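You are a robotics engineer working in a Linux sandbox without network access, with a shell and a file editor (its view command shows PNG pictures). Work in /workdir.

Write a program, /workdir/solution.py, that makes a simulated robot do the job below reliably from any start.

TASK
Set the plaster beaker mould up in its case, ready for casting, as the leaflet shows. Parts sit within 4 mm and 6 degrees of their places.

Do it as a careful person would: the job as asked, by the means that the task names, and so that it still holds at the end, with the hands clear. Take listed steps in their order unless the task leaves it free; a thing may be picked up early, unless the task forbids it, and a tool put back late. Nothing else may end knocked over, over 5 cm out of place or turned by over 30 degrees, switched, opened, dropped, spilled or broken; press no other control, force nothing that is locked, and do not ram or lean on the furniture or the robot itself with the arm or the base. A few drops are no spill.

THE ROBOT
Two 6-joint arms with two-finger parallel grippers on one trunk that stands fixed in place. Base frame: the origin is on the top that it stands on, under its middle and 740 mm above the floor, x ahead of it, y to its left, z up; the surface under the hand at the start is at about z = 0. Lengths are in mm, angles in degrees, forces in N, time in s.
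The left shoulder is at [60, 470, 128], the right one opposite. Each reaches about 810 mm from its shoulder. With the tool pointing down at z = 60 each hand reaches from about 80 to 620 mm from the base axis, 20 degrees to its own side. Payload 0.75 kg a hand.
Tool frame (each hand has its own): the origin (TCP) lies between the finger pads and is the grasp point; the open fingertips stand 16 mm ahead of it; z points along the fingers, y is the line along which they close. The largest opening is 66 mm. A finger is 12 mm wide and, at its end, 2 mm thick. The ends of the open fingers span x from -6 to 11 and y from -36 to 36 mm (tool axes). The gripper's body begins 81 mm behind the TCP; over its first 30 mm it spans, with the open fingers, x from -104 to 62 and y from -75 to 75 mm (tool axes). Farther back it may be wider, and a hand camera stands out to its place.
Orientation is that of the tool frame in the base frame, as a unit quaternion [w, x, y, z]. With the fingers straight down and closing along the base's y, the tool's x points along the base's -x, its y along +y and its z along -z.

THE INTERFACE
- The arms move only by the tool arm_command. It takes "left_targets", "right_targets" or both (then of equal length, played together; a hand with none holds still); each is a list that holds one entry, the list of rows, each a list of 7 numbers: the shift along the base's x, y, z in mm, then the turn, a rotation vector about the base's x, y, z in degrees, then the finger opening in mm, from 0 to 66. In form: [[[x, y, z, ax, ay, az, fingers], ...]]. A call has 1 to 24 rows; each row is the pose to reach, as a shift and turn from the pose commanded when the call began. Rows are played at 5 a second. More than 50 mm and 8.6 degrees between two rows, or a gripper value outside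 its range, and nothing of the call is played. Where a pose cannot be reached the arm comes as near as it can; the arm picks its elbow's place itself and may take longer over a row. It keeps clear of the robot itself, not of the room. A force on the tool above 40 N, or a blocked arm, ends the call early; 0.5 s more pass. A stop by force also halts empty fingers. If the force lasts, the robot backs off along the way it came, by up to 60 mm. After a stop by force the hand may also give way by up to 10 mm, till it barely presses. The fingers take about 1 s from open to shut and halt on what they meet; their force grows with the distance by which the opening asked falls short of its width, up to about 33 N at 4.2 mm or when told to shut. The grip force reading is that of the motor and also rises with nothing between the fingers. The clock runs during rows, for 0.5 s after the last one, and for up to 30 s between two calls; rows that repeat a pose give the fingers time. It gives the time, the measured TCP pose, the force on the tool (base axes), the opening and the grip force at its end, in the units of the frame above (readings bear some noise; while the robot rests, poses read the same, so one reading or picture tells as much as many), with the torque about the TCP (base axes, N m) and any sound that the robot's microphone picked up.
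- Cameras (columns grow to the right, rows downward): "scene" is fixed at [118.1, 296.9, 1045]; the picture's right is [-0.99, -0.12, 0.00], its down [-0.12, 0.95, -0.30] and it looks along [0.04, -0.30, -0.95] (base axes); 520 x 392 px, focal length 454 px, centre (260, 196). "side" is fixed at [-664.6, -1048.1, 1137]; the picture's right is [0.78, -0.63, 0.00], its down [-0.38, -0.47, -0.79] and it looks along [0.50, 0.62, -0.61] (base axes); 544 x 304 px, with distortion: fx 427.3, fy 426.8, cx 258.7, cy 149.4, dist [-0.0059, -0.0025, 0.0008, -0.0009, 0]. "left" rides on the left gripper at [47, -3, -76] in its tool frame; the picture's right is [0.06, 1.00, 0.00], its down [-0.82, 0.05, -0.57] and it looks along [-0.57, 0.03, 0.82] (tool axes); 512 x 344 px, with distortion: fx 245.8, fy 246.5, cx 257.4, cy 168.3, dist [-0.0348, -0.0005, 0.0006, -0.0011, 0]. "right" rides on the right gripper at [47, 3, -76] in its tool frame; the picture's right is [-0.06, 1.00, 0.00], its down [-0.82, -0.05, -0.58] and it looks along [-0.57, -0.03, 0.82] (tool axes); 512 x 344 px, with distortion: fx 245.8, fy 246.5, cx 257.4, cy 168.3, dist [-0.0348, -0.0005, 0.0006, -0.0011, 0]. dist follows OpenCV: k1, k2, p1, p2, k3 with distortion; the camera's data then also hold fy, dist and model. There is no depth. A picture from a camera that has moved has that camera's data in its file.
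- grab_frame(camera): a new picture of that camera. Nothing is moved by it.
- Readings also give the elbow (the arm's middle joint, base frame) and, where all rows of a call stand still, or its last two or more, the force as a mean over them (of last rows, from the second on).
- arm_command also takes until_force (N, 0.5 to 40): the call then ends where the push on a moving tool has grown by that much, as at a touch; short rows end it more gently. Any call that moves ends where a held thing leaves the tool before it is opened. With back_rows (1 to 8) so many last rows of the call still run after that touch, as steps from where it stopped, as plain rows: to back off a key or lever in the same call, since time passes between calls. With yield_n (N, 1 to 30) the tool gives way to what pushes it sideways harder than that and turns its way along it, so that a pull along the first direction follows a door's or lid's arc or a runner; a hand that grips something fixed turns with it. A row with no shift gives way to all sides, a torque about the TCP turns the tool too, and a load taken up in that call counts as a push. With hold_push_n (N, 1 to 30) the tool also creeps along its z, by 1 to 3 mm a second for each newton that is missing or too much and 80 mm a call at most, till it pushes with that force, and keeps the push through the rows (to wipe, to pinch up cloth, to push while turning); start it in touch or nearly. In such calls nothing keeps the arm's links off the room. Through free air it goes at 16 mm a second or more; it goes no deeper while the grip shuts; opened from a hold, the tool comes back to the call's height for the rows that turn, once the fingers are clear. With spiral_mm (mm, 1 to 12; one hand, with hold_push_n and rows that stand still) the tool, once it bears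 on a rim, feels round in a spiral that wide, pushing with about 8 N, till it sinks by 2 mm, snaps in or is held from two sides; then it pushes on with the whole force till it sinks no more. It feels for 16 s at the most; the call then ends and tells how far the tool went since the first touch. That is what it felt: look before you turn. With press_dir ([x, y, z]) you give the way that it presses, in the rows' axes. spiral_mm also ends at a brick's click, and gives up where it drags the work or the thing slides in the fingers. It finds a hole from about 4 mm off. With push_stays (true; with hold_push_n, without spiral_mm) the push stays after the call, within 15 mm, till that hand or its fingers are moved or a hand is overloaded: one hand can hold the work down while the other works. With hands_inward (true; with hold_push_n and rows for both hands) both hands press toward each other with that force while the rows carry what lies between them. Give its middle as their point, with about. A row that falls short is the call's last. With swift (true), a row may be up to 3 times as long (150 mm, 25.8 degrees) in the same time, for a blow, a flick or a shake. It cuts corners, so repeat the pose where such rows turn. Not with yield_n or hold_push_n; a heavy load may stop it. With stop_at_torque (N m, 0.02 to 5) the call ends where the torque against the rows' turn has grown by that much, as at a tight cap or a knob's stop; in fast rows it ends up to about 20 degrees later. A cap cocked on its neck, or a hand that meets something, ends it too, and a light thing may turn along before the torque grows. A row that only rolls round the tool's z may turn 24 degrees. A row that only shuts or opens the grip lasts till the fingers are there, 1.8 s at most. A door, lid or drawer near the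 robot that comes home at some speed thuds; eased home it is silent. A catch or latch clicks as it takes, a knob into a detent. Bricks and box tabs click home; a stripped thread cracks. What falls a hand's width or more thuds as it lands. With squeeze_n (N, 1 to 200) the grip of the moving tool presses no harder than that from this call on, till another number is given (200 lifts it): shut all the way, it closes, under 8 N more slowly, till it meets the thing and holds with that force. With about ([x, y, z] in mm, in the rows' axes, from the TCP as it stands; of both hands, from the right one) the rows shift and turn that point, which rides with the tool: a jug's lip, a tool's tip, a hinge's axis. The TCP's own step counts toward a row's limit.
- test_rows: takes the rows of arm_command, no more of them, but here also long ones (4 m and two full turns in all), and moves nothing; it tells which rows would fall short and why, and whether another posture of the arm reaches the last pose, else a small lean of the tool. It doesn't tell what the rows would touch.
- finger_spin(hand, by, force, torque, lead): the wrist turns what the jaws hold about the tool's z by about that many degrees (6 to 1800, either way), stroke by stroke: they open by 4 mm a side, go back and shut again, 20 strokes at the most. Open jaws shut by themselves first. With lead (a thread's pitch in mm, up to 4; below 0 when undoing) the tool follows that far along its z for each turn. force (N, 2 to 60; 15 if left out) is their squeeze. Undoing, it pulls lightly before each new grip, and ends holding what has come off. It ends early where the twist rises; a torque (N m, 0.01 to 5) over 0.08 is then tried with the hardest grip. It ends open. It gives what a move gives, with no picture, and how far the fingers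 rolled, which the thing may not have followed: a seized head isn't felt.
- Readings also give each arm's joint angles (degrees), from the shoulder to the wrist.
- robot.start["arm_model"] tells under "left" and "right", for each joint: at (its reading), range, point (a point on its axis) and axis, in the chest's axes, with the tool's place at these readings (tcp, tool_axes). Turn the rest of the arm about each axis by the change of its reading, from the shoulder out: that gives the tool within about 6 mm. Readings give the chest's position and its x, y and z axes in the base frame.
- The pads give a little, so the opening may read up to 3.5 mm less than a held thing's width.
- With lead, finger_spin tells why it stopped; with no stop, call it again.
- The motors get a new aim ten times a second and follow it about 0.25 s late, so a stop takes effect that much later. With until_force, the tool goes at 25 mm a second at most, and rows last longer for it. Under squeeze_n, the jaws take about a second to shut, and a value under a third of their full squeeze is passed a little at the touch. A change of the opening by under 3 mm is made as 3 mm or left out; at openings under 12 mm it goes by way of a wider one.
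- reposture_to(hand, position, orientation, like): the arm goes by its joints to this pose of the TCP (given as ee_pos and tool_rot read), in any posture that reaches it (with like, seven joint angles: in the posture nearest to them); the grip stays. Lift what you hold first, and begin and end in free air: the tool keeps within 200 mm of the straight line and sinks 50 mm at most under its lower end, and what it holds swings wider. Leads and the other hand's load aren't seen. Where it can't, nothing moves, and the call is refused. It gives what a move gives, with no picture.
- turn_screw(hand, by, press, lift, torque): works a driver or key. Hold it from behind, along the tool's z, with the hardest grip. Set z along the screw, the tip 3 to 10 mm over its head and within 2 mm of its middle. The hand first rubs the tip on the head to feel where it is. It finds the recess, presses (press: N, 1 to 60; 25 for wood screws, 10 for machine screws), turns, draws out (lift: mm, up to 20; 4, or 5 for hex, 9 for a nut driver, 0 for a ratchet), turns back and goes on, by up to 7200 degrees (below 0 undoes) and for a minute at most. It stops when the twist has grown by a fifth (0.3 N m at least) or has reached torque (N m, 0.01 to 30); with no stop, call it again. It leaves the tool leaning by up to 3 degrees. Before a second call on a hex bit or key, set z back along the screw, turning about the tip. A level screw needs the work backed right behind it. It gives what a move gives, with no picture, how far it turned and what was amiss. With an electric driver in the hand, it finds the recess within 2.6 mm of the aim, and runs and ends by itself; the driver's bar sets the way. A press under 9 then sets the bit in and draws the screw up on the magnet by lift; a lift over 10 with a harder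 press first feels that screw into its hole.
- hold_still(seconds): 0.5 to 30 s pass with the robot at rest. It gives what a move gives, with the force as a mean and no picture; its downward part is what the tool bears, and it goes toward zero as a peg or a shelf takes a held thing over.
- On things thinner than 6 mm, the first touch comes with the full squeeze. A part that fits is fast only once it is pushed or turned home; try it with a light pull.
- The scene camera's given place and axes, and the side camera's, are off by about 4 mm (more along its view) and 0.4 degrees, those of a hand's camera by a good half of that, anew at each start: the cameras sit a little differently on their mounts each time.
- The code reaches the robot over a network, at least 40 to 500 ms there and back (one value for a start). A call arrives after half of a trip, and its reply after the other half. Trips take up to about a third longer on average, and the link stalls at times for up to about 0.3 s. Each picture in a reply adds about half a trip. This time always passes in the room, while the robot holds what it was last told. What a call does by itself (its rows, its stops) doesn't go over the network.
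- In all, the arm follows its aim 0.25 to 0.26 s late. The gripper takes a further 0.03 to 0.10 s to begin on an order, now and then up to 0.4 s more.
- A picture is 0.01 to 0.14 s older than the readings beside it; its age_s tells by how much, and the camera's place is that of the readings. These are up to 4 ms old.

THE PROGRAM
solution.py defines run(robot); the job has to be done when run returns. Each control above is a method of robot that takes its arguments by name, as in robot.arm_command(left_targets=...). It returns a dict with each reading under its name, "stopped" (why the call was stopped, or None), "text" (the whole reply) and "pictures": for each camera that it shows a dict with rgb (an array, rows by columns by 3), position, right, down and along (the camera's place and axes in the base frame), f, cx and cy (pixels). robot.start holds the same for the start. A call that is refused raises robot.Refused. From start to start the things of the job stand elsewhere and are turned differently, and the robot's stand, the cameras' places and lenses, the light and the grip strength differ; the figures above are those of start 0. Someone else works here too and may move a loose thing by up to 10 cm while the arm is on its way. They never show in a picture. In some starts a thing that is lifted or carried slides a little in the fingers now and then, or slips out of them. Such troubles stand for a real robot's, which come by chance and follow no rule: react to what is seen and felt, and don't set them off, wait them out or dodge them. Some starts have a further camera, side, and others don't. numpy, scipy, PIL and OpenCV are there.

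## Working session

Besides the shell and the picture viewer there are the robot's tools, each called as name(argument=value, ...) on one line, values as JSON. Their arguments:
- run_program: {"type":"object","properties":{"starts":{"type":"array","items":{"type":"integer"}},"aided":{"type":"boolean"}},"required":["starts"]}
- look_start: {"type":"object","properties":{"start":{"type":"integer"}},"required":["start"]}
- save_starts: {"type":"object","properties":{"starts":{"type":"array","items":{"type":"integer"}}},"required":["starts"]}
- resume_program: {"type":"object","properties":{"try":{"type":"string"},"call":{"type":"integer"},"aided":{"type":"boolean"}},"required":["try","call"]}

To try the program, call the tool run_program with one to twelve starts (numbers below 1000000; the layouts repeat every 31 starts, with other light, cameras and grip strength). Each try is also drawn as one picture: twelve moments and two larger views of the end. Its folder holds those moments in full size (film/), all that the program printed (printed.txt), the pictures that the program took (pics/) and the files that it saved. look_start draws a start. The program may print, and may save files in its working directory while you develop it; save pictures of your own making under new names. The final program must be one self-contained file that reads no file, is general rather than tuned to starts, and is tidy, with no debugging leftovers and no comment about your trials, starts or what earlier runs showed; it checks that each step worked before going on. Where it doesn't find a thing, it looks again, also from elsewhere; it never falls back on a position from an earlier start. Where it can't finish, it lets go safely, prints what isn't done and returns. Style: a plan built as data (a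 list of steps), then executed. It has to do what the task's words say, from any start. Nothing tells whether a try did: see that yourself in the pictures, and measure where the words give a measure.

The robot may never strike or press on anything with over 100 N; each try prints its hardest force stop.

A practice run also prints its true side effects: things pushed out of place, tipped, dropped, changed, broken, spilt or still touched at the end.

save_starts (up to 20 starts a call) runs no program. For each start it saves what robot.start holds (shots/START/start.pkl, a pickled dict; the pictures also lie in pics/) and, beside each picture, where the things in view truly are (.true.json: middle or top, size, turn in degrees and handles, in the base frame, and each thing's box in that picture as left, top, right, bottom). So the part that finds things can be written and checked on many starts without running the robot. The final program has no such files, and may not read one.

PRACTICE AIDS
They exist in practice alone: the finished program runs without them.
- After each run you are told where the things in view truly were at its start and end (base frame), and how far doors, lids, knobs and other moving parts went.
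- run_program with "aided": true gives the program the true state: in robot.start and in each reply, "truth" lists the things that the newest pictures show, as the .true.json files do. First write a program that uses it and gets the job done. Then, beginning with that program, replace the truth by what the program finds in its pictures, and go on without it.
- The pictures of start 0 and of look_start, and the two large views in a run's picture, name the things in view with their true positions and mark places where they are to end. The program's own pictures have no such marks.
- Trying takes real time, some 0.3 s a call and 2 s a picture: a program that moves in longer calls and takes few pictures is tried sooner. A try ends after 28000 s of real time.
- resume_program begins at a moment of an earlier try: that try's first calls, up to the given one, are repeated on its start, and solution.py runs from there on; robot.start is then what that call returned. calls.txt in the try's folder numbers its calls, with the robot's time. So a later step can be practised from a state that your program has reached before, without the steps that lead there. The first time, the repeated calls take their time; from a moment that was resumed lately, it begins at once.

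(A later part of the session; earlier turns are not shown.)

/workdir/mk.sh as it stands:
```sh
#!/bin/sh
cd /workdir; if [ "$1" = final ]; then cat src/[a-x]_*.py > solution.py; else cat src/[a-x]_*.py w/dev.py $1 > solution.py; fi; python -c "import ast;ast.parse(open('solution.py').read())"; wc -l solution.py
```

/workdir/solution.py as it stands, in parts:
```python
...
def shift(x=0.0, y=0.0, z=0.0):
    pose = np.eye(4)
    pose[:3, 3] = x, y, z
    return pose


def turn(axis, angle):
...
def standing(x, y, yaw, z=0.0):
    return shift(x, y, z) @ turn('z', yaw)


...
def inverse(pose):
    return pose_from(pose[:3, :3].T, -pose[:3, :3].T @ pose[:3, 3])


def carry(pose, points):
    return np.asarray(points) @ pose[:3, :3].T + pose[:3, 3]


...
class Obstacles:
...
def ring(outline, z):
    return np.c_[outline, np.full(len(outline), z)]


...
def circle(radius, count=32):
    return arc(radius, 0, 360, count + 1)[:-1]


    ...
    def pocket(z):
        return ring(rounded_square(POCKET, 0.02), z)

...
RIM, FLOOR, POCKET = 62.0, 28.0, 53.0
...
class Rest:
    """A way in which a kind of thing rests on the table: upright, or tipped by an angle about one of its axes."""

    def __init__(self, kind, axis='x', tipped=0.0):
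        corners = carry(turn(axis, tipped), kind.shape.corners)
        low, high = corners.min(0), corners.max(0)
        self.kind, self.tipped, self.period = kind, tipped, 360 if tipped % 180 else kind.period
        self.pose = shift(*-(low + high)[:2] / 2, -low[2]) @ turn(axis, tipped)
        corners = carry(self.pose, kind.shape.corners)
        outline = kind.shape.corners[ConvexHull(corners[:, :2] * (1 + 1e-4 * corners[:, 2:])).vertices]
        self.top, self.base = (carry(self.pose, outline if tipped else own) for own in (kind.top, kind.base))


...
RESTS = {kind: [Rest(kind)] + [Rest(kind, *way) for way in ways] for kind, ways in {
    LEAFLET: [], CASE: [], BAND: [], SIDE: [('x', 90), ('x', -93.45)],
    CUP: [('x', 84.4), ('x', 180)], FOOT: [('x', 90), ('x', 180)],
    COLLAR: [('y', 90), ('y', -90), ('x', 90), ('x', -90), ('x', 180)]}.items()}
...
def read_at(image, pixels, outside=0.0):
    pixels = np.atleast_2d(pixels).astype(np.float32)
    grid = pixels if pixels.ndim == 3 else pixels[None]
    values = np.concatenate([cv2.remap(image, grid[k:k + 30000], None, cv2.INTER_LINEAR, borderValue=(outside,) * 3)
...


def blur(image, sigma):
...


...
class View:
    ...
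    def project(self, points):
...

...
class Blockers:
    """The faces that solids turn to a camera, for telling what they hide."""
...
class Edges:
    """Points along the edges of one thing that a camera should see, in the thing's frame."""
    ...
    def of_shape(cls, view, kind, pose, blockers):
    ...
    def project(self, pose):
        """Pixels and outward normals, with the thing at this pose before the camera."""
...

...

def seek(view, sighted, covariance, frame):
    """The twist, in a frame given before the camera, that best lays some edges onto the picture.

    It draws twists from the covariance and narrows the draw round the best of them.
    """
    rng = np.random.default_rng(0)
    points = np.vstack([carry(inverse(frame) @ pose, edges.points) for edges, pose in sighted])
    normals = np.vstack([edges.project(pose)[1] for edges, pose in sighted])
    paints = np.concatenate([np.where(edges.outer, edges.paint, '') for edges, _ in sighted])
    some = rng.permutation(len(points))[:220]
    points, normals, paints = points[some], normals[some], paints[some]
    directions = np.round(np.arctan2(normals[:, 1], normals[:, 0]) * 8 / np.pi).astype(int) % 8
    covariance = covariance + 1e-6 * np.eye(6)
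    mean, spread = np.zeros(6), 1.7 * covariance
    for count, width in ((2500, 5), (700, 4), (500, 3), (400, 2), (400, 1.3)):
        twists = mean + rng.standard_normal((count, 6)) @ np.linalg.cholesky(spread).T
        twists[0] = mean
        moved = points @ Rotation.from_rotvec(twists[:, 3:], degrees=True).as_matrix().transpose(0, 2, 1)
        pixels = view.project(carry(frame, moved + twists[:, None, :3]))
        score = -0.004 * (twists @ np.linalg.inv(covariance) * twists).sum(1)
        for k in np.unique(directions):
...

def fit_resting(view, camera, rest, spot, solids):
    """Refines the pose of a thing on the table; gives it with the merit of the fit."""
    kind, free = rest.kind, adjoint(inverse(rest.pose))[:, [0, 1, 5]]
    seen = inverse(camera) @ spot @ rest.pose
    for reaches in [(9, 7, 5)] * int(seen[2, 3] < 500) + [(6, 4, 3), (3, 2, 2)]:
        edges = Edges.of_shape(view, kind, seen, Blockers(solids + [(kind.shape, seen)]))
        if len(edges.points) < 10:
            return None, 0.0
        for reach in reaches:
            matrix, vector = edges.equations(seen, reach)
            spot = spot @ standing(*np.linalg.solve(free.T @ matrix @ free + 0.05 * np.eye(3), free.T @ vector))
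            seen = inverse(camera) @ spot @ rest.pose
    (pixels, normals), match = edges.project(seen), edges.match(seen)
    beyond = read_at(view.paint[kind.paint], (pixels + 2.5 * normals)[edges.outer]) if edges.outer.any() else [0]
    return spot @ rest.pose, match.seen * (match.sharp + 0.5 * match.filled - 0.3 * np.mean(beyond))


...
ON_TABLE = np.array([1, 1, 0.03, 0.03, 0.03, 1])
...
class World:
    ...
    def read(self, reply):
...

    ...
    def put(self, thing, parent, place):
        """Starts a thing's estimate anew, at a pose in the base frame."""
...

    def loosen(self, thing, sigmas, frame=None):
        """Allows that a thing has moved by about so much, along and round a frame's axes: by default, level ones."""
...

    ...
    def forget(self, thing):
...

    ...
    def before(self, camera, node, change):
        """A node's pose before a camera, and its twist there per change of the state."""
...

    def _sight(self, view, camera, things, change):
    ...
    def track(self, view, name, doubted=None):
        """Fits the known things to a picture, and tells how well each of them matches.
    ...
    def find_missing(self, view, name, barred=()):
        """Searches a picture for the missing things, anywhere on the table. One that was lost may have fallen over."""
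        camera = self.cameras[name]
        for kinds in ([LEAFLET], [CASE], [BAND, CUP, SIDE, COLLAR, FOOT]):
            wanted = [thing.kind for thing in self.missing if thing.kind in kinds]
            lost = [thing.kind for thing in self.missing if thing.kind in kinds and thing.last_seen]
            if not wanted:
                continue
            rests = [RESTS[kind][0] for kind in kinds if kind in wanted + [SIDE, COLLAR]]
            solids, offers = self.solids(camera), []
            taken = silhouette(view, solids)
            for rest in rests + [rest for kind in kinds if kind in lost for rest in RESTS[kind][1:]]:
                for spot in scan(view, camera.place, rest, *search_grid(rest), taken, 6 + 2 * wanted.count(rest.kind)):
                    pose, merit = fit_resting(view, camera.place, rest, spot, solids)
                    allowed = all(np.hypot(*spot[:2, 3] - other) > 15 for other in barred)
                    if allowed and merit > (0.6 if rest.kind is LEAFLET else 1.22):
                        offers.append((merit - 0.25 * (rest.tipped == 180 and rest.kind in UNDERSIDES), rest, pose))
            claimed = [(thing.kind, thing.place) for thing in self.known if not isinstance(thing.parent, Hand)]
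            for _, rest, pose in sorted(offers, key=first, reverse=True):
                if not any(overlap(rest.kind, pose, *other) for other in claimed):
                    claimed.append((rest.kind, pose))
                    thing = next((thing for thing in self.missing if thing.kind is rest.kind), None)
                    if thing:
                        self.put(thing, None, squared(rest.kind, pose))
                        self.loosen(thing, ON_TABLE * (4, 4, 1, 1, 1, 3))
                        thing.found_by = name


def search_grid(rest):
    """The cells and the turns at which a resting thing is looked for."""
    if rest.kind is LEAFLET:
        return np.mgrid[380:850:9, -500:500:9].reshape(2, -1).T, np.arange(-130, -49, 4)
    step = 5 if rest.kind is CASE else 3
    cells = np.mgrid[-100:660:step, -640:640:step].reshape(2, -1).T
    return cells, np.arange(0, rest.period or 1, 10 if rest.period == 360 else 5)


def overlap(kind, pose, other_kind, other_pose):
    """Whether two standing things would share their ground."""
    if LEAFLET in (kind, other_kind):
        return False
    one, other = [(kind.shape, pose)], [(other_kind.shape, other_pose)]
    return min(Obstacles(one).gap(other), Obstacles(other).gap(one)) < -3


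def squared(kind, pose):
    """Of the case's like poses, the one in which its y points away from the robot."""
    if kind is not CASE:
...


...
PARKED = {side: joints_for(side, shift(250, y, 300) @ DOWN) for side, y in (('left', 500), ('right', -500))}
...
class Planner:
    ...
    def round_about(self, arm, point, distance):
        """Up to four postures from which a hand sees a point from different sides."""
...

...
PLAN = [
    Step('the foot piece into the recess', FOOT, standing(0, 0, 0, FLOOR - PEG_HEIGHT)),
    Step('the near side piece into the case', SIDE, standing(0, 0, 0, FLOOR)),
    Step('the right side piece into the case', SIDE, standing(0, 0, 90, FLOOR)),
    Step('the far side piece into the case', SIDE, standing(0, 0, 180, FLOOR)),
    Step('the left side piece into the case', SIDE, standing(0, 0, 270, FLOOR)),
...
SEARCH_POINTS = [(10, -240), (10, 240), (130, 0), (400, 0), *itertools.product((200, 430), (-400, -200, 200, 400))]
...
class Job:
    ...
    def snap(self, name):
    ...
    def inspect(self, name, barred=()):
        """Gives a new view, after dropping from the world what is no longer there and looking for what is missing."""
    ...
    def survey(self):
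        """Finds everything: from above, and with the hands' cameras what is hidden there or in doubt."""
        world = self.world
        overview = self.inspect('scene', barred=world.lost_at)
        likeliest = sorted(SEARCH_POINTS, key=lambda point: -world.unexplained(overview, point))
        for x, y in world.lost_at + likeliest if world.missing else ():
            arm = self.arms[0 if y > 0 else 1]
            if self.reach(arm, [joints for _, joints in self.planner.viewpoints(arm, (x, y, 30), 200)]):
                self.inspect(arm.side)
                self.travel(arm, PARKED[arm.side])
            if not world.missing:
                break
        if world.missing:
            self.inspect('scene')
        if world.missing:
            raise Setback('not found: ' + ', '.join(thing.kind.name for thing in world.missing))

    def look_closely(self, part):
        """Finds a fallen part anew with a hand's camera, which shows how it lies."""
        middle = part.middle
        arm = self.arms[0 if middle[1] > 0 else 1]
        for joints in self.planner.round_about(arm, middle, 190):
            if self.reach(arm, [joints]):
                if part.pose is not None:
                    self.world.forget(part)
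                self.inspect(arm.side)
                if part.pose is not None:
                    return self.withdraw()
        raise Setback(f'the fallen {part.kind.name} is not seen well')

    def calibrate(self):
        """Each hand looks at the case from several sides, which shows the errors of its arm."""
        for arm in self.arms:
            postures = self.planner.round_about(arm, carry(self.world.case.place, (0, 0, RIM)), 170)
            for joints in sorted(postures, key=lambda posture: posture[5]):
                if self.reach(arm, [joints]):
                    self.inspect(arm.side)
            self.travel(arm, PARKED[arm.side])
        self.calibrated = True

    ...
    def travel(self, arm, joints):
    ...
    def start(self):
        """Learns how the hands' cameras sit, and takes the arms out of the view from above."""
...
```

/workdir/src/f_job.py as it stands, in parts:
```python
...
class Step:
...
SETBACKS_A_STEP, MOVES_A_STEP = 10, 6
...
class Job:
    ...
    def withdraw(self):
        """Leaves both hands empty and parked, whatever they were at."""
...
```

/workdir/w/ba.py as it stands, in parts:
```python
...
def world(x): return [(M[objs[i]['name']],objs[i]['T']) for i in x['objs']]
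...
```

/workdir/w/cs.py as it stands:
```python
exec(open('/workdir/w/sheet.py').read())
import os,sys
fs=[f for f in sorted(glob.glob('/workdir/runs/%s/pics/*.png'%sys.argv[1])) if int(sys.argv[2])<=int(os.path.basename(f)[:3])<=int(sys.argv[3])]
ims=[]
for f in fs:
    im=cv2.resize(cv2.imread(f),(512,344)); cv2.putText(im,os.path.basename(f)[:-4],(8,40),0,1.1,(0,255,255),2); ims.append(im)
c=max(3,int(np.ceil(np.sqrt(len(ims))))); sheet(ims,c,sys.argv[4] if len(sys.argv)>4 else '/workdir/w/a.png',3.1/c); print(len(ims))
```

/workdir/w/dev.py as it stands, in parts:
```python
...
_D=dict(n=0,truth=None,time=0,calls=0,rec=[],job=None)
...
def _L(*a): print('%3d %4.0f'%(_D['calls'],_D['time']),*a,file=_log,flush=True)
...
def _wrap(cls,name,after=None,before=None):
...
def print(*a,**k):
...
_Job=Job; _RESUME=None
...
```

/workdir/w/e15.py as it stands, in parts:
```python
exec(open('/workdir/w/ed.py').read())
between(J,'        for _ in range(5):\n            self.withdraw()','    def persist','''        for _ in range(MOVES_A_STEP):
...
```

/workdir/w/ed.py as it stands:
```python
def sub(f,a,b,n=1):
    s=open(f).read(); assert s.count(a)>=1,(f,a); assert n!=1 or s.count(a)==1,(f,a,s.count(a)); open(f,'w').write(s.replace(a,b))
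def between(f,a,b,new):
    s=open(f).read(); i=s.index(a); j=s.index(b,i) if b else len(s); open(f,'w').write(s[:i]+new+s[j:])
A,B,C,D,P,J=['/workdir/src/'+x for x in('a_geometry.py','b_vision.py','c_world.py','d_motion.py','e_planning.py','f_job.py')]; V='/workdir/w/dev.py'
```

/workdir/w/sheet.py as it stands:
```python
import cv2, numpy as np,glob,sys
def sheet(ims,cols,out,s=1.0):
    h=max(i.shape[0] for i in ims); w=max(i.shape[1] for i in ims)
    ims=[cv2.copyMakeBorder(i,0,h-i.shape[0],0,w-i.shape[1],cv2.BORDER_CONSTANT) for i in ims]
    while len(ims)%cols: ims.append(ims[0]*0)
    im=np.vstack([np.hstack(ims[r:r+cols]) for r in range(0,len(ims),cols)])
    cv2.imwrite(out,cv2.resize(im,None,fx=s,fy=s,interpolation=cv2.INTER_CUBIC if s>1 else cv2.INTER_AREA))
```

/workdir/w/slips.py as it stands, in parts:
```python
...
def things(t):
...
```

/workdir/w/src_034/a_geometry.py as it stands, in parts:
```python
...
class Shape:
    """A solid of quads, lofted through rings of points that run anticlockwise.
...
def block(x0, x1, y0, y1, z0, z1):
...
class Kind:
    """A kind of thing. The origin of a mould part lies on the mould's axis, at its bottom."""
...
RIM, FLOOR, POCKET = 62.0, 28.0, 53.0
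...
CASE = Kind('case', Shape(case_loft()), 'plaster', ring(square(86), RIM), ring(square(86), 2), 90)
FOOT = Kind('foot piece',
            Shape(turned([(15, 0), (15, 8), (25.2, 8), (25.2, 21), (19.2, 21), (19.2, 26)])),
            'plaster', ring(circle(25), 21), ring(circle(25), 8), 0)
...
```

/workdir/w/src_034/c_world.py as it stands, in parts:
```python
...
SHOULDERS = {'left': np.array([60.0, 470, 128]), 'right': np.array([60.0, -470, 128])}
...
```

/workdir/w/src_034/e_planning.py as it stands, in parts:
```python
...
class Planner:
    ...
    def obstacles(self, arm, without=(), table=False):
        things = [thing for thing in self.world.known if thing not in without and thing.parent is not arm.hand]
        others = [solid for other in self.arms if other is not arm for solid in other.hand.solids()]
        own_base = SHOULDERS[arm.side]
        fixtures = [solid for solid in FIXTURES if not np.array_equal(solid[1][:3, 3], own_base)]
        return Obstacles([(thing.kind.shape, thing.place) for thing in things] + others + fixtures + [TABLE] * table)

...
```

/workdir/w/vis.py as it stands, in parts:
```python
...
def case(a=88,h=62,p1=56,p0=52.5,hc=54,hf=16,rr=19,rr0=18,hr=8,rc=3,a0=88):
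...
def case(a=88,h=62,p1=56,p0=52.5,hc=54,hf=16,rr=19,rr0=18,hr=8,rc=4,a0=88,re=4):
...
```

run_program(starts=[96,97,98,99,100,101,102,103,104,105,106,118])

```text
start 96: the program ran to its end; ended at 1163 s after 457 calls; force stops 0; side effects: none; picture: runs/036_start96/film.png
truly, at the start (base frame, mm): foot piece middle [76.0, 72.0, 13.0], turned -80.0 degrees; side piece middle [187.0, 266.0, 46.0], turned -80.0 degrees; side piece middle [245.0, 160.0, 46.0], turned -113.0 degrees; side piece middle [397.0, -24.0, 46.0], turned 80.0 degrees; side piece middle [377.0, 244.0, 46.0], turned -110.0 degrees; collar half middle [-20.0, -221.0, 12.0], turned -70.0 degrees; collar half middle [73.0, -321.0, 12.0], turned 26.0 degrees; mould band middle [257.0, -424.0, 16.0], turned -110.0 degrees; filling cup middle [371.0, -234.0, 25.0], turned 38.0 degrees; mould case middle [232.0, -101.0, 31.0], turned -104.0 degrees; leaflet middle [561.0, -151.0, 133.0], turned -103.0 degrees
truly, at the end (base frame, mm): foot piece middle [232.0, -102.0, 33.0], turned 176.0 degrees; side piece middle [266.0, -111.0, 74.0], turned 76.0 degrees; side piece middle [241.0, -68.0, 74.0], turned 165.0 degrees; side piece middle [197.0, -93.0, 74.0], turned -104.0 degrees; side piece middle [222.0, -136.0, 74.0], turned -15.0 degrees; collar half middle [208.0, -96.0, 125.0], turned -104.0 degrees; collar half middle [255.0, -108.0, 125.0], turned 75.0 degrees; mould band middle [232.0, -101.0, 110.0], turned -104.0 degrees; filling cup middle [232.0, -101.0, 148.0], turned -39.0 degrees
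Done: the foot piece into the recess
Done: the near side piece into the case
Done: the right side piece into the case
Done: the far side piece into the case
Done: the left side piece into the case
Done: the near collar half onto the keys
Done: the far collar half onto the keys
Done: the band onto the shoulders
Done: the filling cup into the collar

start 97: the program ran to its end; ended at 1269 s after 494 calls; force stops 0; side effects: none; picture: runs/036_start97/film.png
truly, at the start (base frame, mm): foot piece middle [240.0, 115.0, 13.0], turned -9.0 degrees; side piece middle [181.0, 291.0, 46.0], turned 52.0 degrees; side piece middle [101.0, 144.0, 46.0], turned 153.0 degrees; side piece middle [349.0, 188.0, 46.0], turned 47.0 degrees; side piece middle [446.0, 190.0, 46.0], turned 99.0 degrees; collar half middle [316.0, -277.0, 12.0], turned 177.0 degrees; collar half middle [42.0, -261.0, 12.0], turned -17.0 degrees; mould band middle [350.0, -410.0, 16.0], turned -32.0 degrees; filling cup middle [440.0, -3.0, 25.0], turned 64.0 degrees; mould case middle [255.0, -82.0, 31.0], turned -98.0 degrees; leaflet middle [591.0, -93.0, 133.0], turned -96.0 degrees
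truly, at the end (base frame, mm): foot piece middle [255.0, -82.0, 33.0], turned 72.0 degrees; side piece middle [219.0, -78.0, 74.0], turned -98.0 degrees; side piece middle [249.0, -117.0, 74.0], turned -8.0 degrees; side piece middle [290.0, -88.0, 74.0], turned 82.0 degrees; side piece middle [261.0, -47.0, 74.0], turned 172.0 degrees; collar half middle [231.0, -80.0, 125.0], turned -98.0 degrees; collar half middle [279.0, -86.0, 125.0], turned 82.0 degrees; mould band middle [255.0, -82.0, 110.0], turned -98.0 degrees; filling cup middle [256.0, -83.0, 148.0], turned -30.0 degrees
Setback: stopped in row 11 (left hand): the held thing left the tool; the commanded pose is now the measured one
Setback: stopped in row 8 (left hand): the held thing left the tool; the commanded pose is now the measured one
Done: the foot piece into the recess
Done: the near side piece into the case
Done: the right side piece into the case
Done: the far side piece into the case
Done: the left side piece into the case
Done: the near collar half onto the keys
Done: the far collar half onto the keys
Done: the band onto the shoulders
Done: the filling cup into the collar

start 98: the program ran to its end; ended at 896 s after 379 calls; force stops 0; side effects: none; picture: runs/036_start98/film.png
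truly, at the start (base frame, mm): foot piece middle [147.0, 182.0, 13.0], turned 106.0 degrees; side piece middle [418.0, 170.0, 46.0], turned 68.0 degrees; side piece middle [225.0, 291.0, 46.0], turned -144.0 degrees; side piece middle [305.0, 253.0, 46.0], turned -103.0 degrees; side piece middle [539.0, 309.0, 46.0], turned -76.0 degrees; collar half middle [248.0, -150.0, 12.0], turned -117.0 degrees; collar half middle [139.0, -284.0, 12.0], turned -136.0 degrees; mould band middle [371.0, -244.0, 16.0], turned 171.0 degrees; filling cup middle [456.0, -69.0, 25.0], turned -14.0 degrees; mould case middle [309.0, 16.0, 31.0], turned -101.0 degrees; leaflet middle [642.0, -25.0, 133.0], turned -100.0 degrees
truly, at the end (base frame, mm): foot piece middle [308.0, 16.0, 33.0], turned 4.0 degrees; side piece middle [316.0, 50.0, 74.0], turned 169.0 degrees; side piece middle [343.0, 8.0, 74.0], turned 79.0 degrees; side piece middle [273.0, 23.0, 74.0], turned -101.0 degrees; side piece middle [301.0, -19.0, 74.0], turned -11.0 degrees; collar half middle [284.0, 20.0, 125.0], turned -101.0 degrees; collar half middle [332.0, 11.0, 125.0], turned 79.0 degrees; mould band middle [308.0, 17.0, 110.0], turned 78.0 degrees; filling cup middle [309.0, 16.0, 148.0], turned -53.0 degrees
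Done: the foot piece into the recess
Done: the near side piece into the case
Done: the right side piece into the case
Done: the far side piece into the case
Done: the left side piece into the case
Done: the near collar half onto the keys
Done: the far collar half onto the keys
Done: the band onto the shoulders
Done: the filling cup into the collar

start 99: the program ran to its end; ended at 1245 s after 457 calls; force stops 0; side effects: none; picture: runs/036_start99/film.png
truly, at the start (base frame, mm): foot piece middle [132.0, -36.0, 13.0], turned 116.0 degrees; side piece middle [239.0, 140.0, 46.0], turned -15.0 degrees; side piece middle [374.0, 164.0, 46.0], turned -53.0 degrees; side piece middle [350.0, 51.0, 46.0], turned 135.0 degrees; side piece middle [366.0, 308.0, 46.0], turned -40.0 degrees; collar half middle [90.0, -139.0, 12.0], turned -68.0 degrees; collar half middle [51.0, -253.0, 12.0], turned -148.0 degrees; mould band middle [299.0, -363.0, 16.0], turned 74.0 degrees; filling cup middle [456.0, -318.0, 25.0], turned 122.0 degrees; mould case middle [300.0, -107.0, 31.0], turned -98.0 degrees; leaflet middle [535.0, -49.0, 133.0], turned -104.0 degrees
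truly, at the end (base frame, mm): foot piece middle [300.0, -107.0, 33.0], turned 18.0 degrees; side piece middle [304.0, -72.0, 74.0], turned 172.0 degrees; side piece middle [294.0, -142.0, 74.0], turned -8.0 degrees; side piece middle [335.0, -113.0, 74.0], turned 82.0 degrees; side piece middle [264.0, -103.0, 74.0], turned -98.0 degrees; collar half middle [323.0, -111.0, 125.0], turned 82.0 degrees; collar half middle [275.0, -104.0, 125.0], turned -98.0 degrees; mould band middle [300.0, -107.0, 110.0], turned -98.0 degrees; filling cup middle [300.0, -107.0, 148.0], turned 21.0 degrees
Done: the foot piece into the recess
Done: the near side piece into the case
Done: the right side piece into the case
Done: the far side piece into the case
Done: the left side piece into the case
Done: the near collar half onto the keys
Done: the far collar half onto the keys
Done: the band onto the shoulders
Done: the filling cup into the collar

start 100: the program ran to its end; ended at 1425 s after 413 calls; force stops 0; side effects: none; picture: runs/036_start100/film.png
truly, at the start (base frame, mm): foot piece middle [420.0, 98.0, 13.0], turned 117.0 degrees; side piece middle [146.0, 161.0, 46.0], turned 155.0 degrees; side piece middle [266.0, 174.0, 46.0], turned -81.0 degrees; side piece middle [427.0, 196.0, 46.0], turned 5.0 degrees; side piece middle [443.0, 301.0, 46.0], turned 134.0 degrees; collar half middle [105.0, -148.0, 12.0], turned -27.0 degrees; collar half middle [265.0, -460.0, 12.0], turned -71.0 degrees; mould band middle [385.0, -272.0, 16.0], turned 22.0 degrees; filling cup middle [457.0, -12.0, 25.0], turned -114.0 degrees; mould case middle [305.0, -59.0, 31.0], turned -87.0 degrees; leaflet middle [644.0, -122.0, 133.0], turned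 -84.0 degrees
truly, at the end (base frame, mm): foot piece middle [351.0, -5.0, 75.0], turned -126.0 degrees; side piece middle [146.0, 161.0, 46.0], turned 155.0 degrees; side piece middle [266.0, 174.0, 46.0], turned -81.0 degrees; side piece middle [427.0, 196.0, 46.0], turned 5.0 degrees; side piece middle [443.0, 301.0, 46.0], turned 134.0 degrees; collar half middle [105.0, -148.0, 12.0], turned -27.0 degrees; collar half middle [265.0, -460.0, 12.0], turned -71.0 degrees; mould band middle [385.0, -272.0, 16.0], turned 22.0 degrees; filling cup middle [457.0, -12.0, 25.0], turned -114.0 degrees
Setback: stopped in row 15 (left hand): the held thing left the tool; the commanded pose is now the measured one
Setback: not found: foot piece
Setback: not found: foot piece
Setback: not found: foot piece
Setback: no arm can take a foot piece to its place
Setback: not found: foot piece
Setback: no arm can take a foot piece to its place
Setback: no arm can take a foot piece to its place
Setback: not found: foot piece
Setback: not found: foot piece
NOT done: the foot piece into the recess
NOT done: the near side piece into the case
NOT done: the right side piece into the case
NOT done: the far side piece into the case
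NOT done: the left side piece into the case
NOT done: the near collar half onto the keys
NOT done: the far collar half onto the keys
NOT done: the band onto the shoulders
NOT done: the filling cup into the collar

start 101: the program ran to its end; ended at 939 s after 391 calls; force stops 0; side effects: none; picture: runs/036_start101/film.png
truly, at the start (base frame, mm): foot piece middle [369.0, 263.0, 13.0], turned 166.0 degrees; side piece middle [211.0, 361.0, 46.0], turned 135.0 degrees; side piece middle [40.0, 141.0, 46.0], turned -19.0 degrees; side piece middle [415.0, 369.0, 46.0], turned -159.0 degrees; side piece middle [442.0, 127.0, 46.0], turned 64.0 degrees; collar half middle [193.0, -139.0, 12.0], turned -69.0 degrees; collar half middle [190.0, -311.0, 12.0], turned -45.0 degrees; mould band middle [372.0, -225.0, 16.0], turned -89.0 degrees; filling cup middle [449.0, -48.0, 25.0], turned 35.0 degrees; mould case middle [295.0, 52.0, 31.0], turned -85.0 degrees; leaflet middle [621.0, 111.0, 133.0], turned -85.0 degrees
truly, at the end (base frame, mm): foot piece middle [295.0, 52.0, 33.0], turned 81.0 degrees; side piece middle [292.0, 87.0, 74.0], turned -175.0 degrees; side piece middle [260.0, 49.0, 74.0], turned -85.0 degrees; side piece middle [297.0, 17.0, 74.0], turned 5.0 degrees; side piece middle [330.0, 55.0, 74.0], turned 95.0 degrees; collar half middle [270.0, 50.0, 125.0], turned -85.0 degrees; collar half middle [318.0, 54.0, 125.0], turned 94.0 degrees; mould band middle [294.0, 52.0, 110.0], turned -85.0 degrees; filling cup middle [294.0, 53.0, 148.0], turned -21.0 degrees
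Done: the foot piece into the recess
Done: the near side piece into the case
Done: the right side piece into the case
Done: the far side piece into the case
Done: the left side piece into the case
Done: the near collar half onto the keys
Done: the far collar half onto the keys
Done: the band onto the shoulders
Done: the filling cup into the collar

start 102: the program ran to its end; ended at 939 s after 368 calls; force stops 0; side effects: none; picture: runs/036_start102/film.png
truly, at the start (base frame, mm): foot piece middle [79.0, 319.0, 13.0], turned -48.0 degrees; side piece middle [419.0, 213.0, 46.0], turned 70.0 degrees; side piece middle [292.0, 239.0, 46.0], turned 13.0 degrees; side piece middle [114.0, 171.0, 46.0], turned 174.0 degrees; side piece middle [246.0, 144.0, 46.0], turned 168.0 degrees; collar half middle [249.0, -180.0, 12.0], turned 158.0 degrees; collar half middle [43.0, -298.0, 12.0], turned -32.0 degrees; mould band middle [275.0, -389.0, 16.0], turned -21.0 degrees; filling cup middle [350.0, -22.0, 25.0], turned -37.0 degrees; leaflet middle [505.0, -77.0, 133.0], turned -100.0 degrees; mould case middle [182.0, -14.0, 31.0], turned -102.0 degrees
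truly, at the end (base frame, mm): foot piece middle [182.0, -14.0, 33.0], turned -151.0 degrees; side piece middle [174.0, -49.0, 74.0], turned -12.0 degrees; side piece middle [217.0, -22.0, 74.0], turned 78.0 degrees; side piece middle [189.0, 21.0, 74.0], turned 168.0 degrees; side piece middle [147.0, -7.0, 74.0], turned -102.0 degrees; collar half middle [158.0, -9.0, 125.0], turned -102.0 degrees; collar half middle [205.0, -19.0, 125.0], turned 78.0 degrees; mould band middle [182.0, -14.0, 110.0], turned -102.0 degrees; filling cup middle [181.0, -14.0, 148.0], turned -107.0 degrees
Done: the foot piece into the recess
Done: the near side piece into the case
Done: the right side piece into the case
Done: the far side piece into the case
Done: the left side piece into the case
Done: the near collar half onto the keys
Done: the far collar half onto the keys
Done: the band onto the shoulders
Done: the filling cup into the collar

start 103: the program ran to its end; ended at 1104 s after 445 calls; force stops 0; side effects: none; picture: runs/036_start103/film.png
truly, at the start (base frame, mm): foot piece middle [450.0, -175.0, 13.0], turned -156.0 degrees; side piece middle [302.0, 151.0, 46.0], turned 11.0 degrees; side piece middle [118.0, 81.0, 46.0], turned -26.0 degrees; side piece middle [401.0, 324.0, 46.0], turned 53.0 degrees; side piece middle [490.0, 210.0, 46.0], turned 12.0 degrees; collar half middle [132.0, -94.0, 12.0], turned 59.0 degrees; collar half middle [122.0, -240.0, 12.0], turned 90.0 degrees; mould band middle [390.0, -349.0, 16.0], turned 149.0 degrees; filling cup middle [501.0, 4.0, 25.0], turned -121.0 degrees; mould case middle [339.0, -20.0, 31.0], turned -90.0 degrees; leaflet middle [672.0, -27.0, 133.0], turned -90.0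 degrees
truly, at the end (base frame, mm): foot piece middle [338.0, -20.0, 33.0], turned 113.0 degrees; side piece middle [337.0, -56.0, 74.0], turned 0.0 degrees; side piece middle [303.0, -21.0, 74.0], turned -90.0 degrees; side piece middle [374.0, -21.0, 74.0], turned 90.0 degrees; side piece middle [338.0, 15.0, 74.0], turned 180.0 degrees; collar half middle [363.0, -21.0, 125.0], turned 90.0 degrees; collar half middle [315.0, -21.0, 125.0], turned -90.0 degrees; mould band middle [339.0, -20.0, 110.0], turned 90.0 degrees; filling cup middle [340.0, -21.0, 148.0], turned -122.0 degrees
Setback: the foot piece is not where it was
Done: the foot piece into the recess
Done: the near side piece into the case
Done: the right side piece into the case
Done: the far side piece into the case
Done: the left side piece into the case
Done: the near collar half onto the keys
Done: the far collar half onto the keys
Done: the band onto the shoulders
Done: the filling cup into the collar

start 104: the program ran to its end; ended at 955 s after 412 calls; force stops 0; side effects: none; picture: runs/036_start104/film.png
truly, at the start (base frame, mm): foot piece middle [177.0, 115.0, 13.0], turned 33.0 degrees; side piece middle [264.0, 451.0, 46.0], turned 124.0 degrees; side piece middle [355.0, 412.0, 46.0], turned -93.0 degrees; side piece middle [85.0, 293.0, 46.0], turned -132.0 degrees; side piece middle [310.0, 246.0, 46.0], turned 16.0 degrees; collar half middle [118.0, -147.0, 12.0], turned -92.0 degrees; collar half middle [148.0, -255.0, 12.0], turned -178.0 degrees; mould band middle [369.0, -111.0, 16.0], turned -41.0 degrees; filling cup middle [465.0, 281.0, 25.0], turned 35.0 degrees; mould case middle [323.0, 105.0, 31.0], turned -85.0 degrees
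truly, at the end (base frame, mm): foot piece middle [323.0, 104.0, 33.0], turned -55.0 degrees; side piece middle [287.0, 101.0, 74.0], turned -85.0 degrees; side piece middle [325.0, 69.0, 74.0], turned 5.0 degrees; side piece middle [319.0, 139.0, 74.0], turned -175.0 degrees; side piece middle [358.0, 107.0, 74.0], turned 95.0 degrees; collar half middle [299.0, 103.0, 125.0], turned -84.0 degrees; collar half middle [347.0, 107.0, 125.0], turned 95.0 degrees; mould band middle [323.0, 104.0, 110.0], turned -85.0 degrees; filling cup middle [323.0, 104.0, 148.0], turned -51.0 degrees
Done: the foot piece into the recess
Done: the near side piece into the case
Done: the right side piece into the case
Done: the far side piece into the case
Done: the left side piece into the case
Done: the near collar half onto the keys
Done: the far collar half onto the keys
Done: the band onto the shoulders
Done: the filling cup into the collar

start 105: the program ran to its end; ended at 1176 s after 469 calls; force stops 0; side effects: none; picture: runs/036_start105/film.png
truly, at the start (base frame, mm): foot piece middle [194.0, 183.0, 13.0], turned -30.0 degrees; side piece middle [370.0, 185.0, 46.0], turned -176.0 degrees; side piece middle [375.0, 87.0, 46.0], turned 90.0 degrees; side piece middle [500.0, 8.0, 46.0], turned 85.0 degrees; side piece middle [524.0, 200.0, 46.0], turned -125.0 degrees; collar half middle [151.0, -178.0, 12.0], turned 140.0 degrees; collar half middle [27.0, -208.0, 12.0], turned 154.0 degrees; mould band middle [382.0, -334.0, 16.0], turned -70.0 degrees; filling cup middle [488.0, -162.0, 25.0], turned 155.0 degrees; mould case middle [333.0, -66.0, 31.0], turned -96.0 degrees; leaflet middle [673.0, -59.0, 133.0], turned -96.0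 degrees
truly, at the end (base frame, mm): foot piece middle [332.0, -66.0, 33.0], turned 80.0 degrees; side piece middle [369.0, -70.0, 74.0], turned 84.0 degrees; side piece middle [329.0, -101.0, 74.0], turned -6.0 degrees; side piece middle [336.0, -30.0, 74.0], turned 174.0 degrees; side piece middle [298.0, -63.0, 74.0], turned -96.0 degrees; collar half middle [357.0, -68.0, 125.0], turned 84.0 degrees; collar half middle [309.0, -63.0, 125.0], turned -97.0 degrees; mould band middle [333.0, -65.0, 110.0], turned -96.0 degrees; filling cup middle [333.0, -66.0, 148.0], turned 90.0 degrees
Done: the foot piece into the recess
Done: the near side piece into the case
Done: the right side piece into the case
Done: the far side piece into the case
Done: the left side piece into the case
Done: the near collar half onto the keys
Done: the far collar half onto the keys
Done: the band onto the shoulders
Done: the filling cup into the collar

start 106: the program ran to its end; ended at 1059 s after 438 calls; force stops 0; side effects: none; picture: runs/036_start106/film.png
truly, at the start (base frame, mm): foot piece middle [479.0, -27.0, 13.0], turned -52.0 degrees; side piece middle [228.0, 157.0, 46.0], turned 75.0 degrees; side piece middle [133.0, -61.0, 46.0], turned -132.0 degrees; side piece middle [465.0, -143.0, 46.0], turned 139.0 degrees; side piece middle [504.0, 80.0, 46.0], turned -85.0 degrees; collar half middle [44.0, -203.0, 12.0], turned -46.0 degrees; collar half middle [224.0, -478.0, 12.0], turned 166.0 degrees; mould band middle [326.0, -353.0, 16.0], turned 169.0 degrees; filling cup middle [465.0, -388.0, 25.0], turned -171.0 degrees; mould case middle [304.0, -136.0, 31.0], turned -93.0 degrees; leaflet middle [632.0, -190.0, 133.0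], turned -93.0 degrees
truly, at the end (base frame, mm): foot piece middle [304.0, -136.0, 33.0], turned -144.0 degrees; side piece middle [340.0, -138.0, 74.0], turned 87.0 degrees; side piece middle [268.0, -135.0, 74.0], turned -93.0 degrees; side piece middle [302.0, -171.0, 74.0], turned -3.0 degrees; side piece middle [307.0, -100.0, 74.0], turned 177.0 degrees; collar half middle [281.0, -134.0, 125.0], turned -93.0 degrees; collar half middle [328.0, -136.0, 125.0], turned 88.0 degrees; mould band middle [304.0, -135.0, 110.0], turned -93.0 degrees; filling cup middle [304.0, -135.0, 148.0], turned 95.0 degrees
Done: the foot piece into the recess
Done: the near side piece into the case
Done: the right side piece into the case
Done: the far side piece into the case
Done: the left side piece into the case
Done: the near collar half onto the keys
Done: the far collar half onto the keys
Done: the band onto the shoulders
Done: the filling cup into the collar

start 118: the program ran to its end; ended at 1036 s after 419 calls; force stops 0; side effects: none; picture: runs/036_start118/film.png
truly, at the start (base frame, mm): foot piece middle [283.0, 222.0, 13.0], turned 65.0 degrees; side piece middle [456.0, 77.0, 46.0], turned -117.0 degrees; side piece middle [79.0, 124.0, 46.0], turned 96.0 degrees; side piece middle [228.0, 101.0, 46.0], turned 62.0 degrees; side piece middle [248.0, 319.0, 46.0], turned -144.0 degrees; collar half middle [132.0, -204.0, 12.0], turned -114.0 degrees; collar half middle [341.0, -243.0, 12.0], turned 179.0 degrees; mould band middle [424.0, -384.0, 16.0], turned -180.0 degrees; filling cup middle [452.0, -105.0, 25.0], turned 71.0 degrees; mould case middle [295.0, -86.0, 31.0], turned -86.0 degrees; leaflet middle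 [632.0, -91.0, 133.0], turned -85.0 degrees
truly, at the end (base frame, mm): foot piece middle [295.0, -87.0, 33.0], turned -53.0 degrees; side piece middle [291.0, -51.0, 74.0], turned -176.0 degrees; side piece middle [297.0, -122.0, 74.0], turned 4.0 degrees; side piece middle [259.0, -90.0, 74.0], turned -86.0 degrees; side piece middle [330.0, -84.0, 74.0], turned 94.0 degrees; collar half middle [271.0, -89.0, 125.0], turned -86.0 degrees; collar half middle [319.0, -85.0, 125.0], turned 94.0 degrees; mould band middle [295.0, -87.0, 110.0], turned 94.0 degrees; filling cup middle [295.0, -86.0, 148.0], turned -15.0 degrees
Done: the foot piece into the recess
Done: the near side piece into the case
Done: the right side piece into the case
Done: the far side piece into the case
Done: the left side piece into the case
Done: the near collar half onto the keys
Done: the far collar half onto the keys
Done: the band onto the shoulders
Done: the filling cup into the collar
```

```bash
cd /workdir && cp solution.py w/final_036.py && cp -r src w/src_036 && python - <<'E'
exec(open('/workdir/w/ed.py').read())
sub(A,'''    """A way in which a kind of thing rests on the table: upright, or tipped by an angle about one of its axes."""
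''','''    """A way in which a kind of thing rests on level ground: upright, or tipped by an angle about one of its axes."""
''')
sub(B,'''def seek(view, sighted''','''def ridge_numbers(normals):
    return np.round(np.arctan2(normals[:, 1], normals[:, 0]) * 8 / np.pi).astype(int) % 8


def seek(view, sighted''')
sub(B,"    directions = np.round(np.arctan2(normals[:, 1], normals[:, 0]) * 8 / np.pi).astype(int) % 8\n","    directions = ridge_numbers(normals)\n")
sub(B,'''def fit_resting(''','''def scan_by_edges(view, camera, rest, ground, reach, ridges):
    """The likeliest spots for a thing that rests on ground of its own colour, within reach of a frame there."""
    cells = np.mgrid[-reach:reach:2.5, -reach:reach:2.5].reshape(2, -1).T
    moves, found = (ring(cells, 0) @ ground[:3, :3].T @ camera[:3, :3]).astype(np.float32)[:, None], []
    for yaw in range(0, rest.period or 1, 8):
        seen = inverse(camera) @ ground @ turn('z', yaw) @ rest.pose
        edges = Edges.of_shape(view, rest.kind, seen, Blockers([(rest.kind.shape, seen)]))
        if len(edges.points) >= 25:
            directions = ridge_numbers(edges.project(seen)[1][::3])
            pixels = view.project(moves + carry(seen, edges.points[::3]).astype(np.float32))
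            score = np.hstack([read_at(ridges[k], pixels[:, directions == k]) for k in np.unique(directions)]).mean(1)
            found.append((-score.max(), ground @ standing(*cells[score.argmax()], yaw)))
    return [spot for _, spot in sorted(found, key=first)[:3]]


def fit_resting(''')
sub(B,"Refines the pose of a thing on the table;","Refines the pose of a resting thing;")
sub(C,'''                    if thing:
                        self.put(thing, None, squared(rest.kind, pose))
                        self.loosen(thing, ON_TABLE * (4, 4, 1, 1, 1, 3))
                        thing.found_by = name
''','''                    if thing:
                        self._found(thing, squared(rest.kind, pose), name)

    def find_on_case(self, view, name, thing):
        """Searches a close view for a lost part on the case's rim and on the floor of its pocket."""
        camera, none = self.cameras[name], np.zeros(len(self.covariance))
        solids, unknown = self.solids(camera), np.ones(view.size[::-1], np.float32)
        for other, edges in self._sight(view, camera, self.known, none).items():
            for x, y in edges.project(self.before(camera, other, none)[0])[0].round().astype(int).tolist():
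                cv2.circle(unknown, (x, y), 3, 0.3, -1)
        ridges = [blur(cv2.dilate(ridge * unknown, None), 1.5) for ridge in view.ridges()]
        offers = [(0.82, None)]
        for rest, (level, reach) in itertools.product(RESTS[thing.kind], ((RIM, 90), (FLOOR, 40))):
            for spot in scan_by_edges(view, camera.place, rest, self.case.place @ shift(z=level), reach, ridges):
                pose, merit = fit_resting(view, camera.place, rest, spot, solids)
                offers.append((merit - 0.1 * bool(rest.tipped), pose))
        pose = max(offers, key=first)[1]
        if pose is not None:
            self._found(thing, pose, name)

    def _found(self, thing, pose, name):
        self.put(thing, None, pose)
        self.loosen(thing, ON_TABLE * (4, 4, 1, 1, 1, 3))
        thing.found_by = name
''')
sub(J,'''            self.inspect('scene')
        if world.missing:
''','''            self.inspect('scene')
        for part in world.missing:
            if part.last_seen:
                self.search_case(part)
        if world.missing:
''')
sub(J,'''    def look_closely(''','''    def round_the_case(self, arm):
        """Postures from which a hand sees the case from several sides, in the order of its wrist's roll."""
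        postures = self.planner.round_about(arm, carry(self.world.case.place, (0, 0, RIM)), 170)
        return sorted(postures, key=lambda posture: posture[5])

    def search_case(self, part):
        """Looks for a lost part on the case, till two views in a row agree on it."""
        for arm in self.arms:
            confirmed = False
            for joints in self.round_the_case(arm):
                if not confirmed and self.reach(arm, [joints]):
                    view = self.snap(arm.side)
                    match = self.world.track(view, arm.side)[part]
                    confirmed = match.good
                    if match.seen and not confirmed:
                        self.world.forget(part)
                    if part.pose is None:
                        self.world.find_on_case(view, arm.side, part)
            self.travel(arm, PARKED[arm.side])
            if confirmed:
                return
        if part.pose is not None:
            self.world.forget(part)

    def look_closely(''')
sub(J,'''            postures = self.planner.round_about(arm, carry(self.world.case.place, (0, 0, RIM)), 170)
            for joints in sorted(postures, key=lambda posture: posture[5]):
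''','''            for joints in self.round_the_case(arm):
''')
E
python - <<'E'
import glob,os
d='/workdir/runs/036_start100'; L=[l.split() for l in open(d+'/calls.txt')]
P=[os.path.basename(f)[:-4] for f in sorted(glob.glob(d+'/pics/*.png')) if not os.path.basename(f).startswith('000')]
print([(n,p) for (n,_,_,c),p in zip([l for l in L if l[3]=='grab_frame'],P)][:30])
E
cat > w/e20.py <<'E'

_KEEP=True
del PLAN[1:]
_run2=run
def run(robot):
    global Job
    pics={c:robot.grab_frame(camera=c)['pictures'][c] for c in('scene','left','right')}
    robot.start=dict(robot.hold_still(seconds=0.5),pictures=pics); del SEARCH_POINTS[:]
    def mk(r):
        J=_Job(r); J.world.things[4].last_seen=(370,20); J.start(); J.inspect('scene'); J.calibrate(); return J
    Job=mk; _run2(robot)
_wrap(World,'find_on_case',lambda W,r,v,n,t:_L('NOTE on case %.1fs'%_D['dt'],t.pose is not None and (t.middle,t.rest.tipped)))
E
./mk.sh w/e20.py; python w/cs.py 036_start100 46 100
```

```text
[('7', '009_scene'), ('10', '013_left'), ('13', '017_left'), ('16', '021_left'), ('19', '025_left'), ('25', '034_right'), ('27', '037_right'), ('29', '040_right'), ('31', '043_right'), ('34', '047_scene'), ('37', '051_left'), ('39', '053_left'), ('43', '058_left'), ('51', '069_scene'), ('54', '073_right'), ('59', '080_right'), ('64', '086_left'), ('69', '092_right'), ('73', '097_right'), ('77', '102_right'), ('81', '107_left'), ('84', '111_right'), ('87', '115_right'), ('91', '119_left'), ('95', '124_left'), ('99', '129_right'), ('103', '133_left'), ('105', '136_scene'), ('106', '137_scene'), ('109', '140_right')]
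2245 solution.py
10
```

View /workdir/w/a.png

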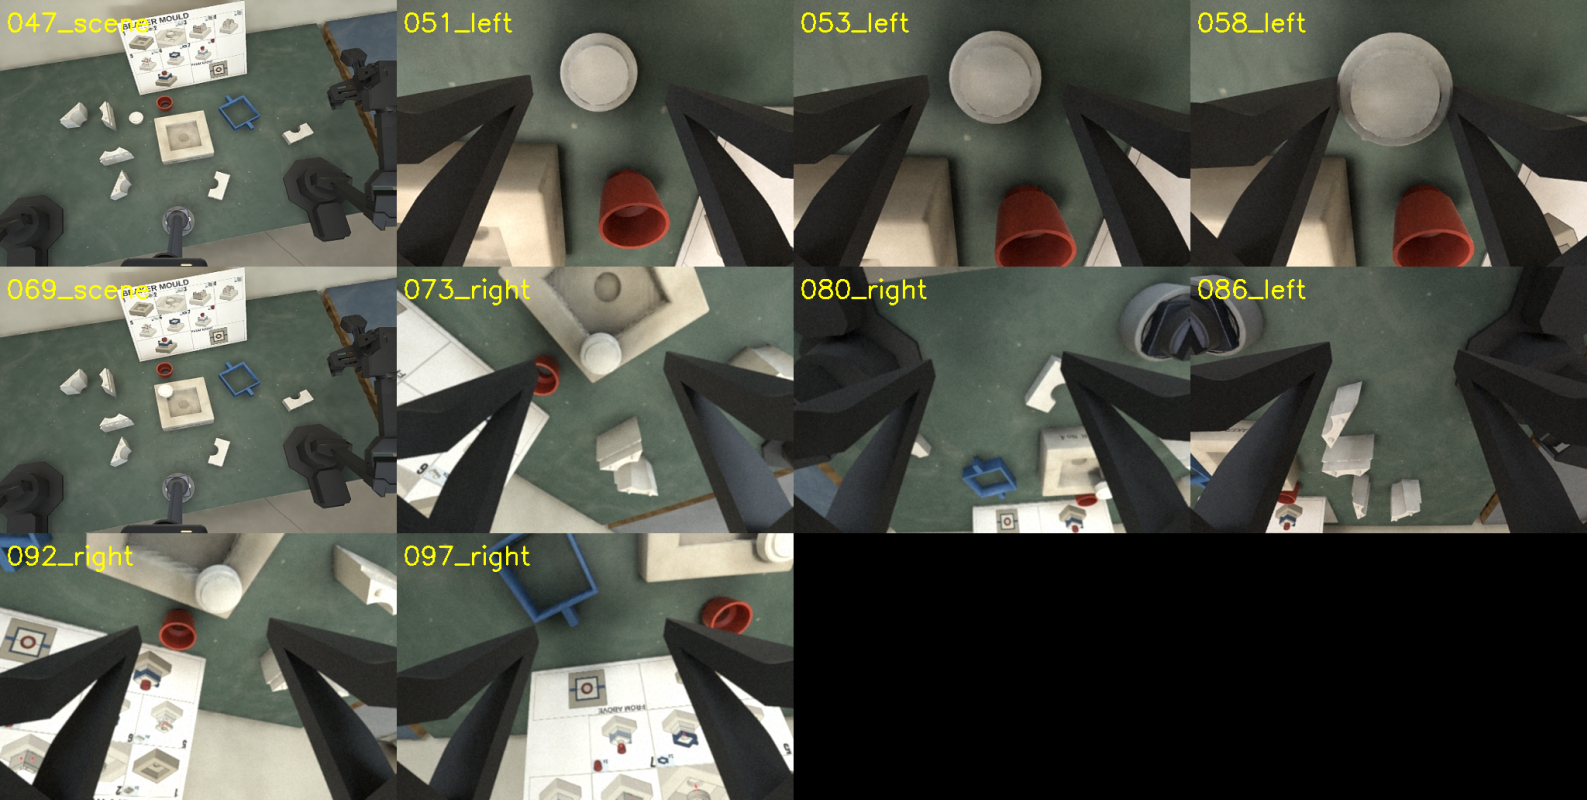

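```bash
cd /workdir && python - <<'E'
exec(open('/workdir/w/ed.py').read())
sub(A,"FOOT = Kind('foot piece',","CASE_WALL = Shape(block(-88, 88, POCKET, 88, 0, RIM))\nFOOT = Kind('foot piece',")
sub(P,'''        own_base = SHOULDERS[arm.side]
''','''        own_base, case = SHOULDERS[arm.side], self.world.case
        if case in things and any(abs(carry(inverse(case.place), part.middle)[:2]).max() < POCKET for part in without):
            things.remove(case)
            others += [(CASE_WALL, case.place @ like) for like in CASE.like_turns]
''')
E
cat >> w/e20.py <<'E'
PLAN.insert(0,Step('aside',FOOT,standing(6,23,0,FLOOR)))
def _aft(J,r,st):
    if st.what=='aside': J.withdraw(); J.world.forget(J.seated.pop(st))
_wrap(_Job,'attempt',_aft)
_GIVEUP=1; SETBACKS_A_STEP=2
E
./mk.sh w/e20.py
```

```text
2254 solution.py
```

resume_program(try="036_start100", call=51, aided=true)

```text
start 100: the program ran to its end; ended at 604 s after 163 calls; force stops 0; side effects: none; picture: runs/037_start100/film.png
truly, at the start (base frame, mm): foot piece middle [420.0, 98.0, 13.0], turned 117.0 degrees; side piece middle [146.0, 161.0, 46.0], turned 155.0 degrees; side piece middle [266.0, 174.0, 46.0], turned -81.0 degrees; side piece middle [427.0, 196.0, 46.0], turned 5.0 degrees; side piece middle [443.0, 301.0, 46.0], turned 134.0 degrees; collar half middle [105.0, -148.0, 12.0], turned -27.0 degrees; collar half middle [265.0, -460.0, 12.0], turned -71.0 degrees; mould band middle [385.0, -272.0, 16.0], turned 22.0 degrees; filling cup middle [457.0, -12.0, 25.0], turned -114.0 degrees; mould case middle [305.0, -59.0, 31.0], turned -87.0 degrees; leaflet middle [644.0, -122.0, 133.0], turned -84.0 degrees
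truly, at the end (base frame, mm): foot piece middle [307.0, -59.0, 33.0], turned -68.0 degrees; side piece middle [146.0, 161.0, 46.0], turned 155.0 degrees; side piece middle [266.0, 174.0, 46.0], turned -81.0 degrees; side piece middle [427.0, 196.0, 46.0], turned 5.0 degrees; side piece middle [443.0, 301.0, 46.0], turned 134.0 degrees; collar half middle [105.0, -148.0, 12.0], turned -27.0 degrees; collar half middle [265.0, -460.0, 12.0], turned -71.0 degrees; mould band middle [385.0, -272.0, 16.0], turned 22.0 degrees; filling cup middle [457.0, -12.0, 25.0], turned -114.0 degrees
NOT done: aside
```

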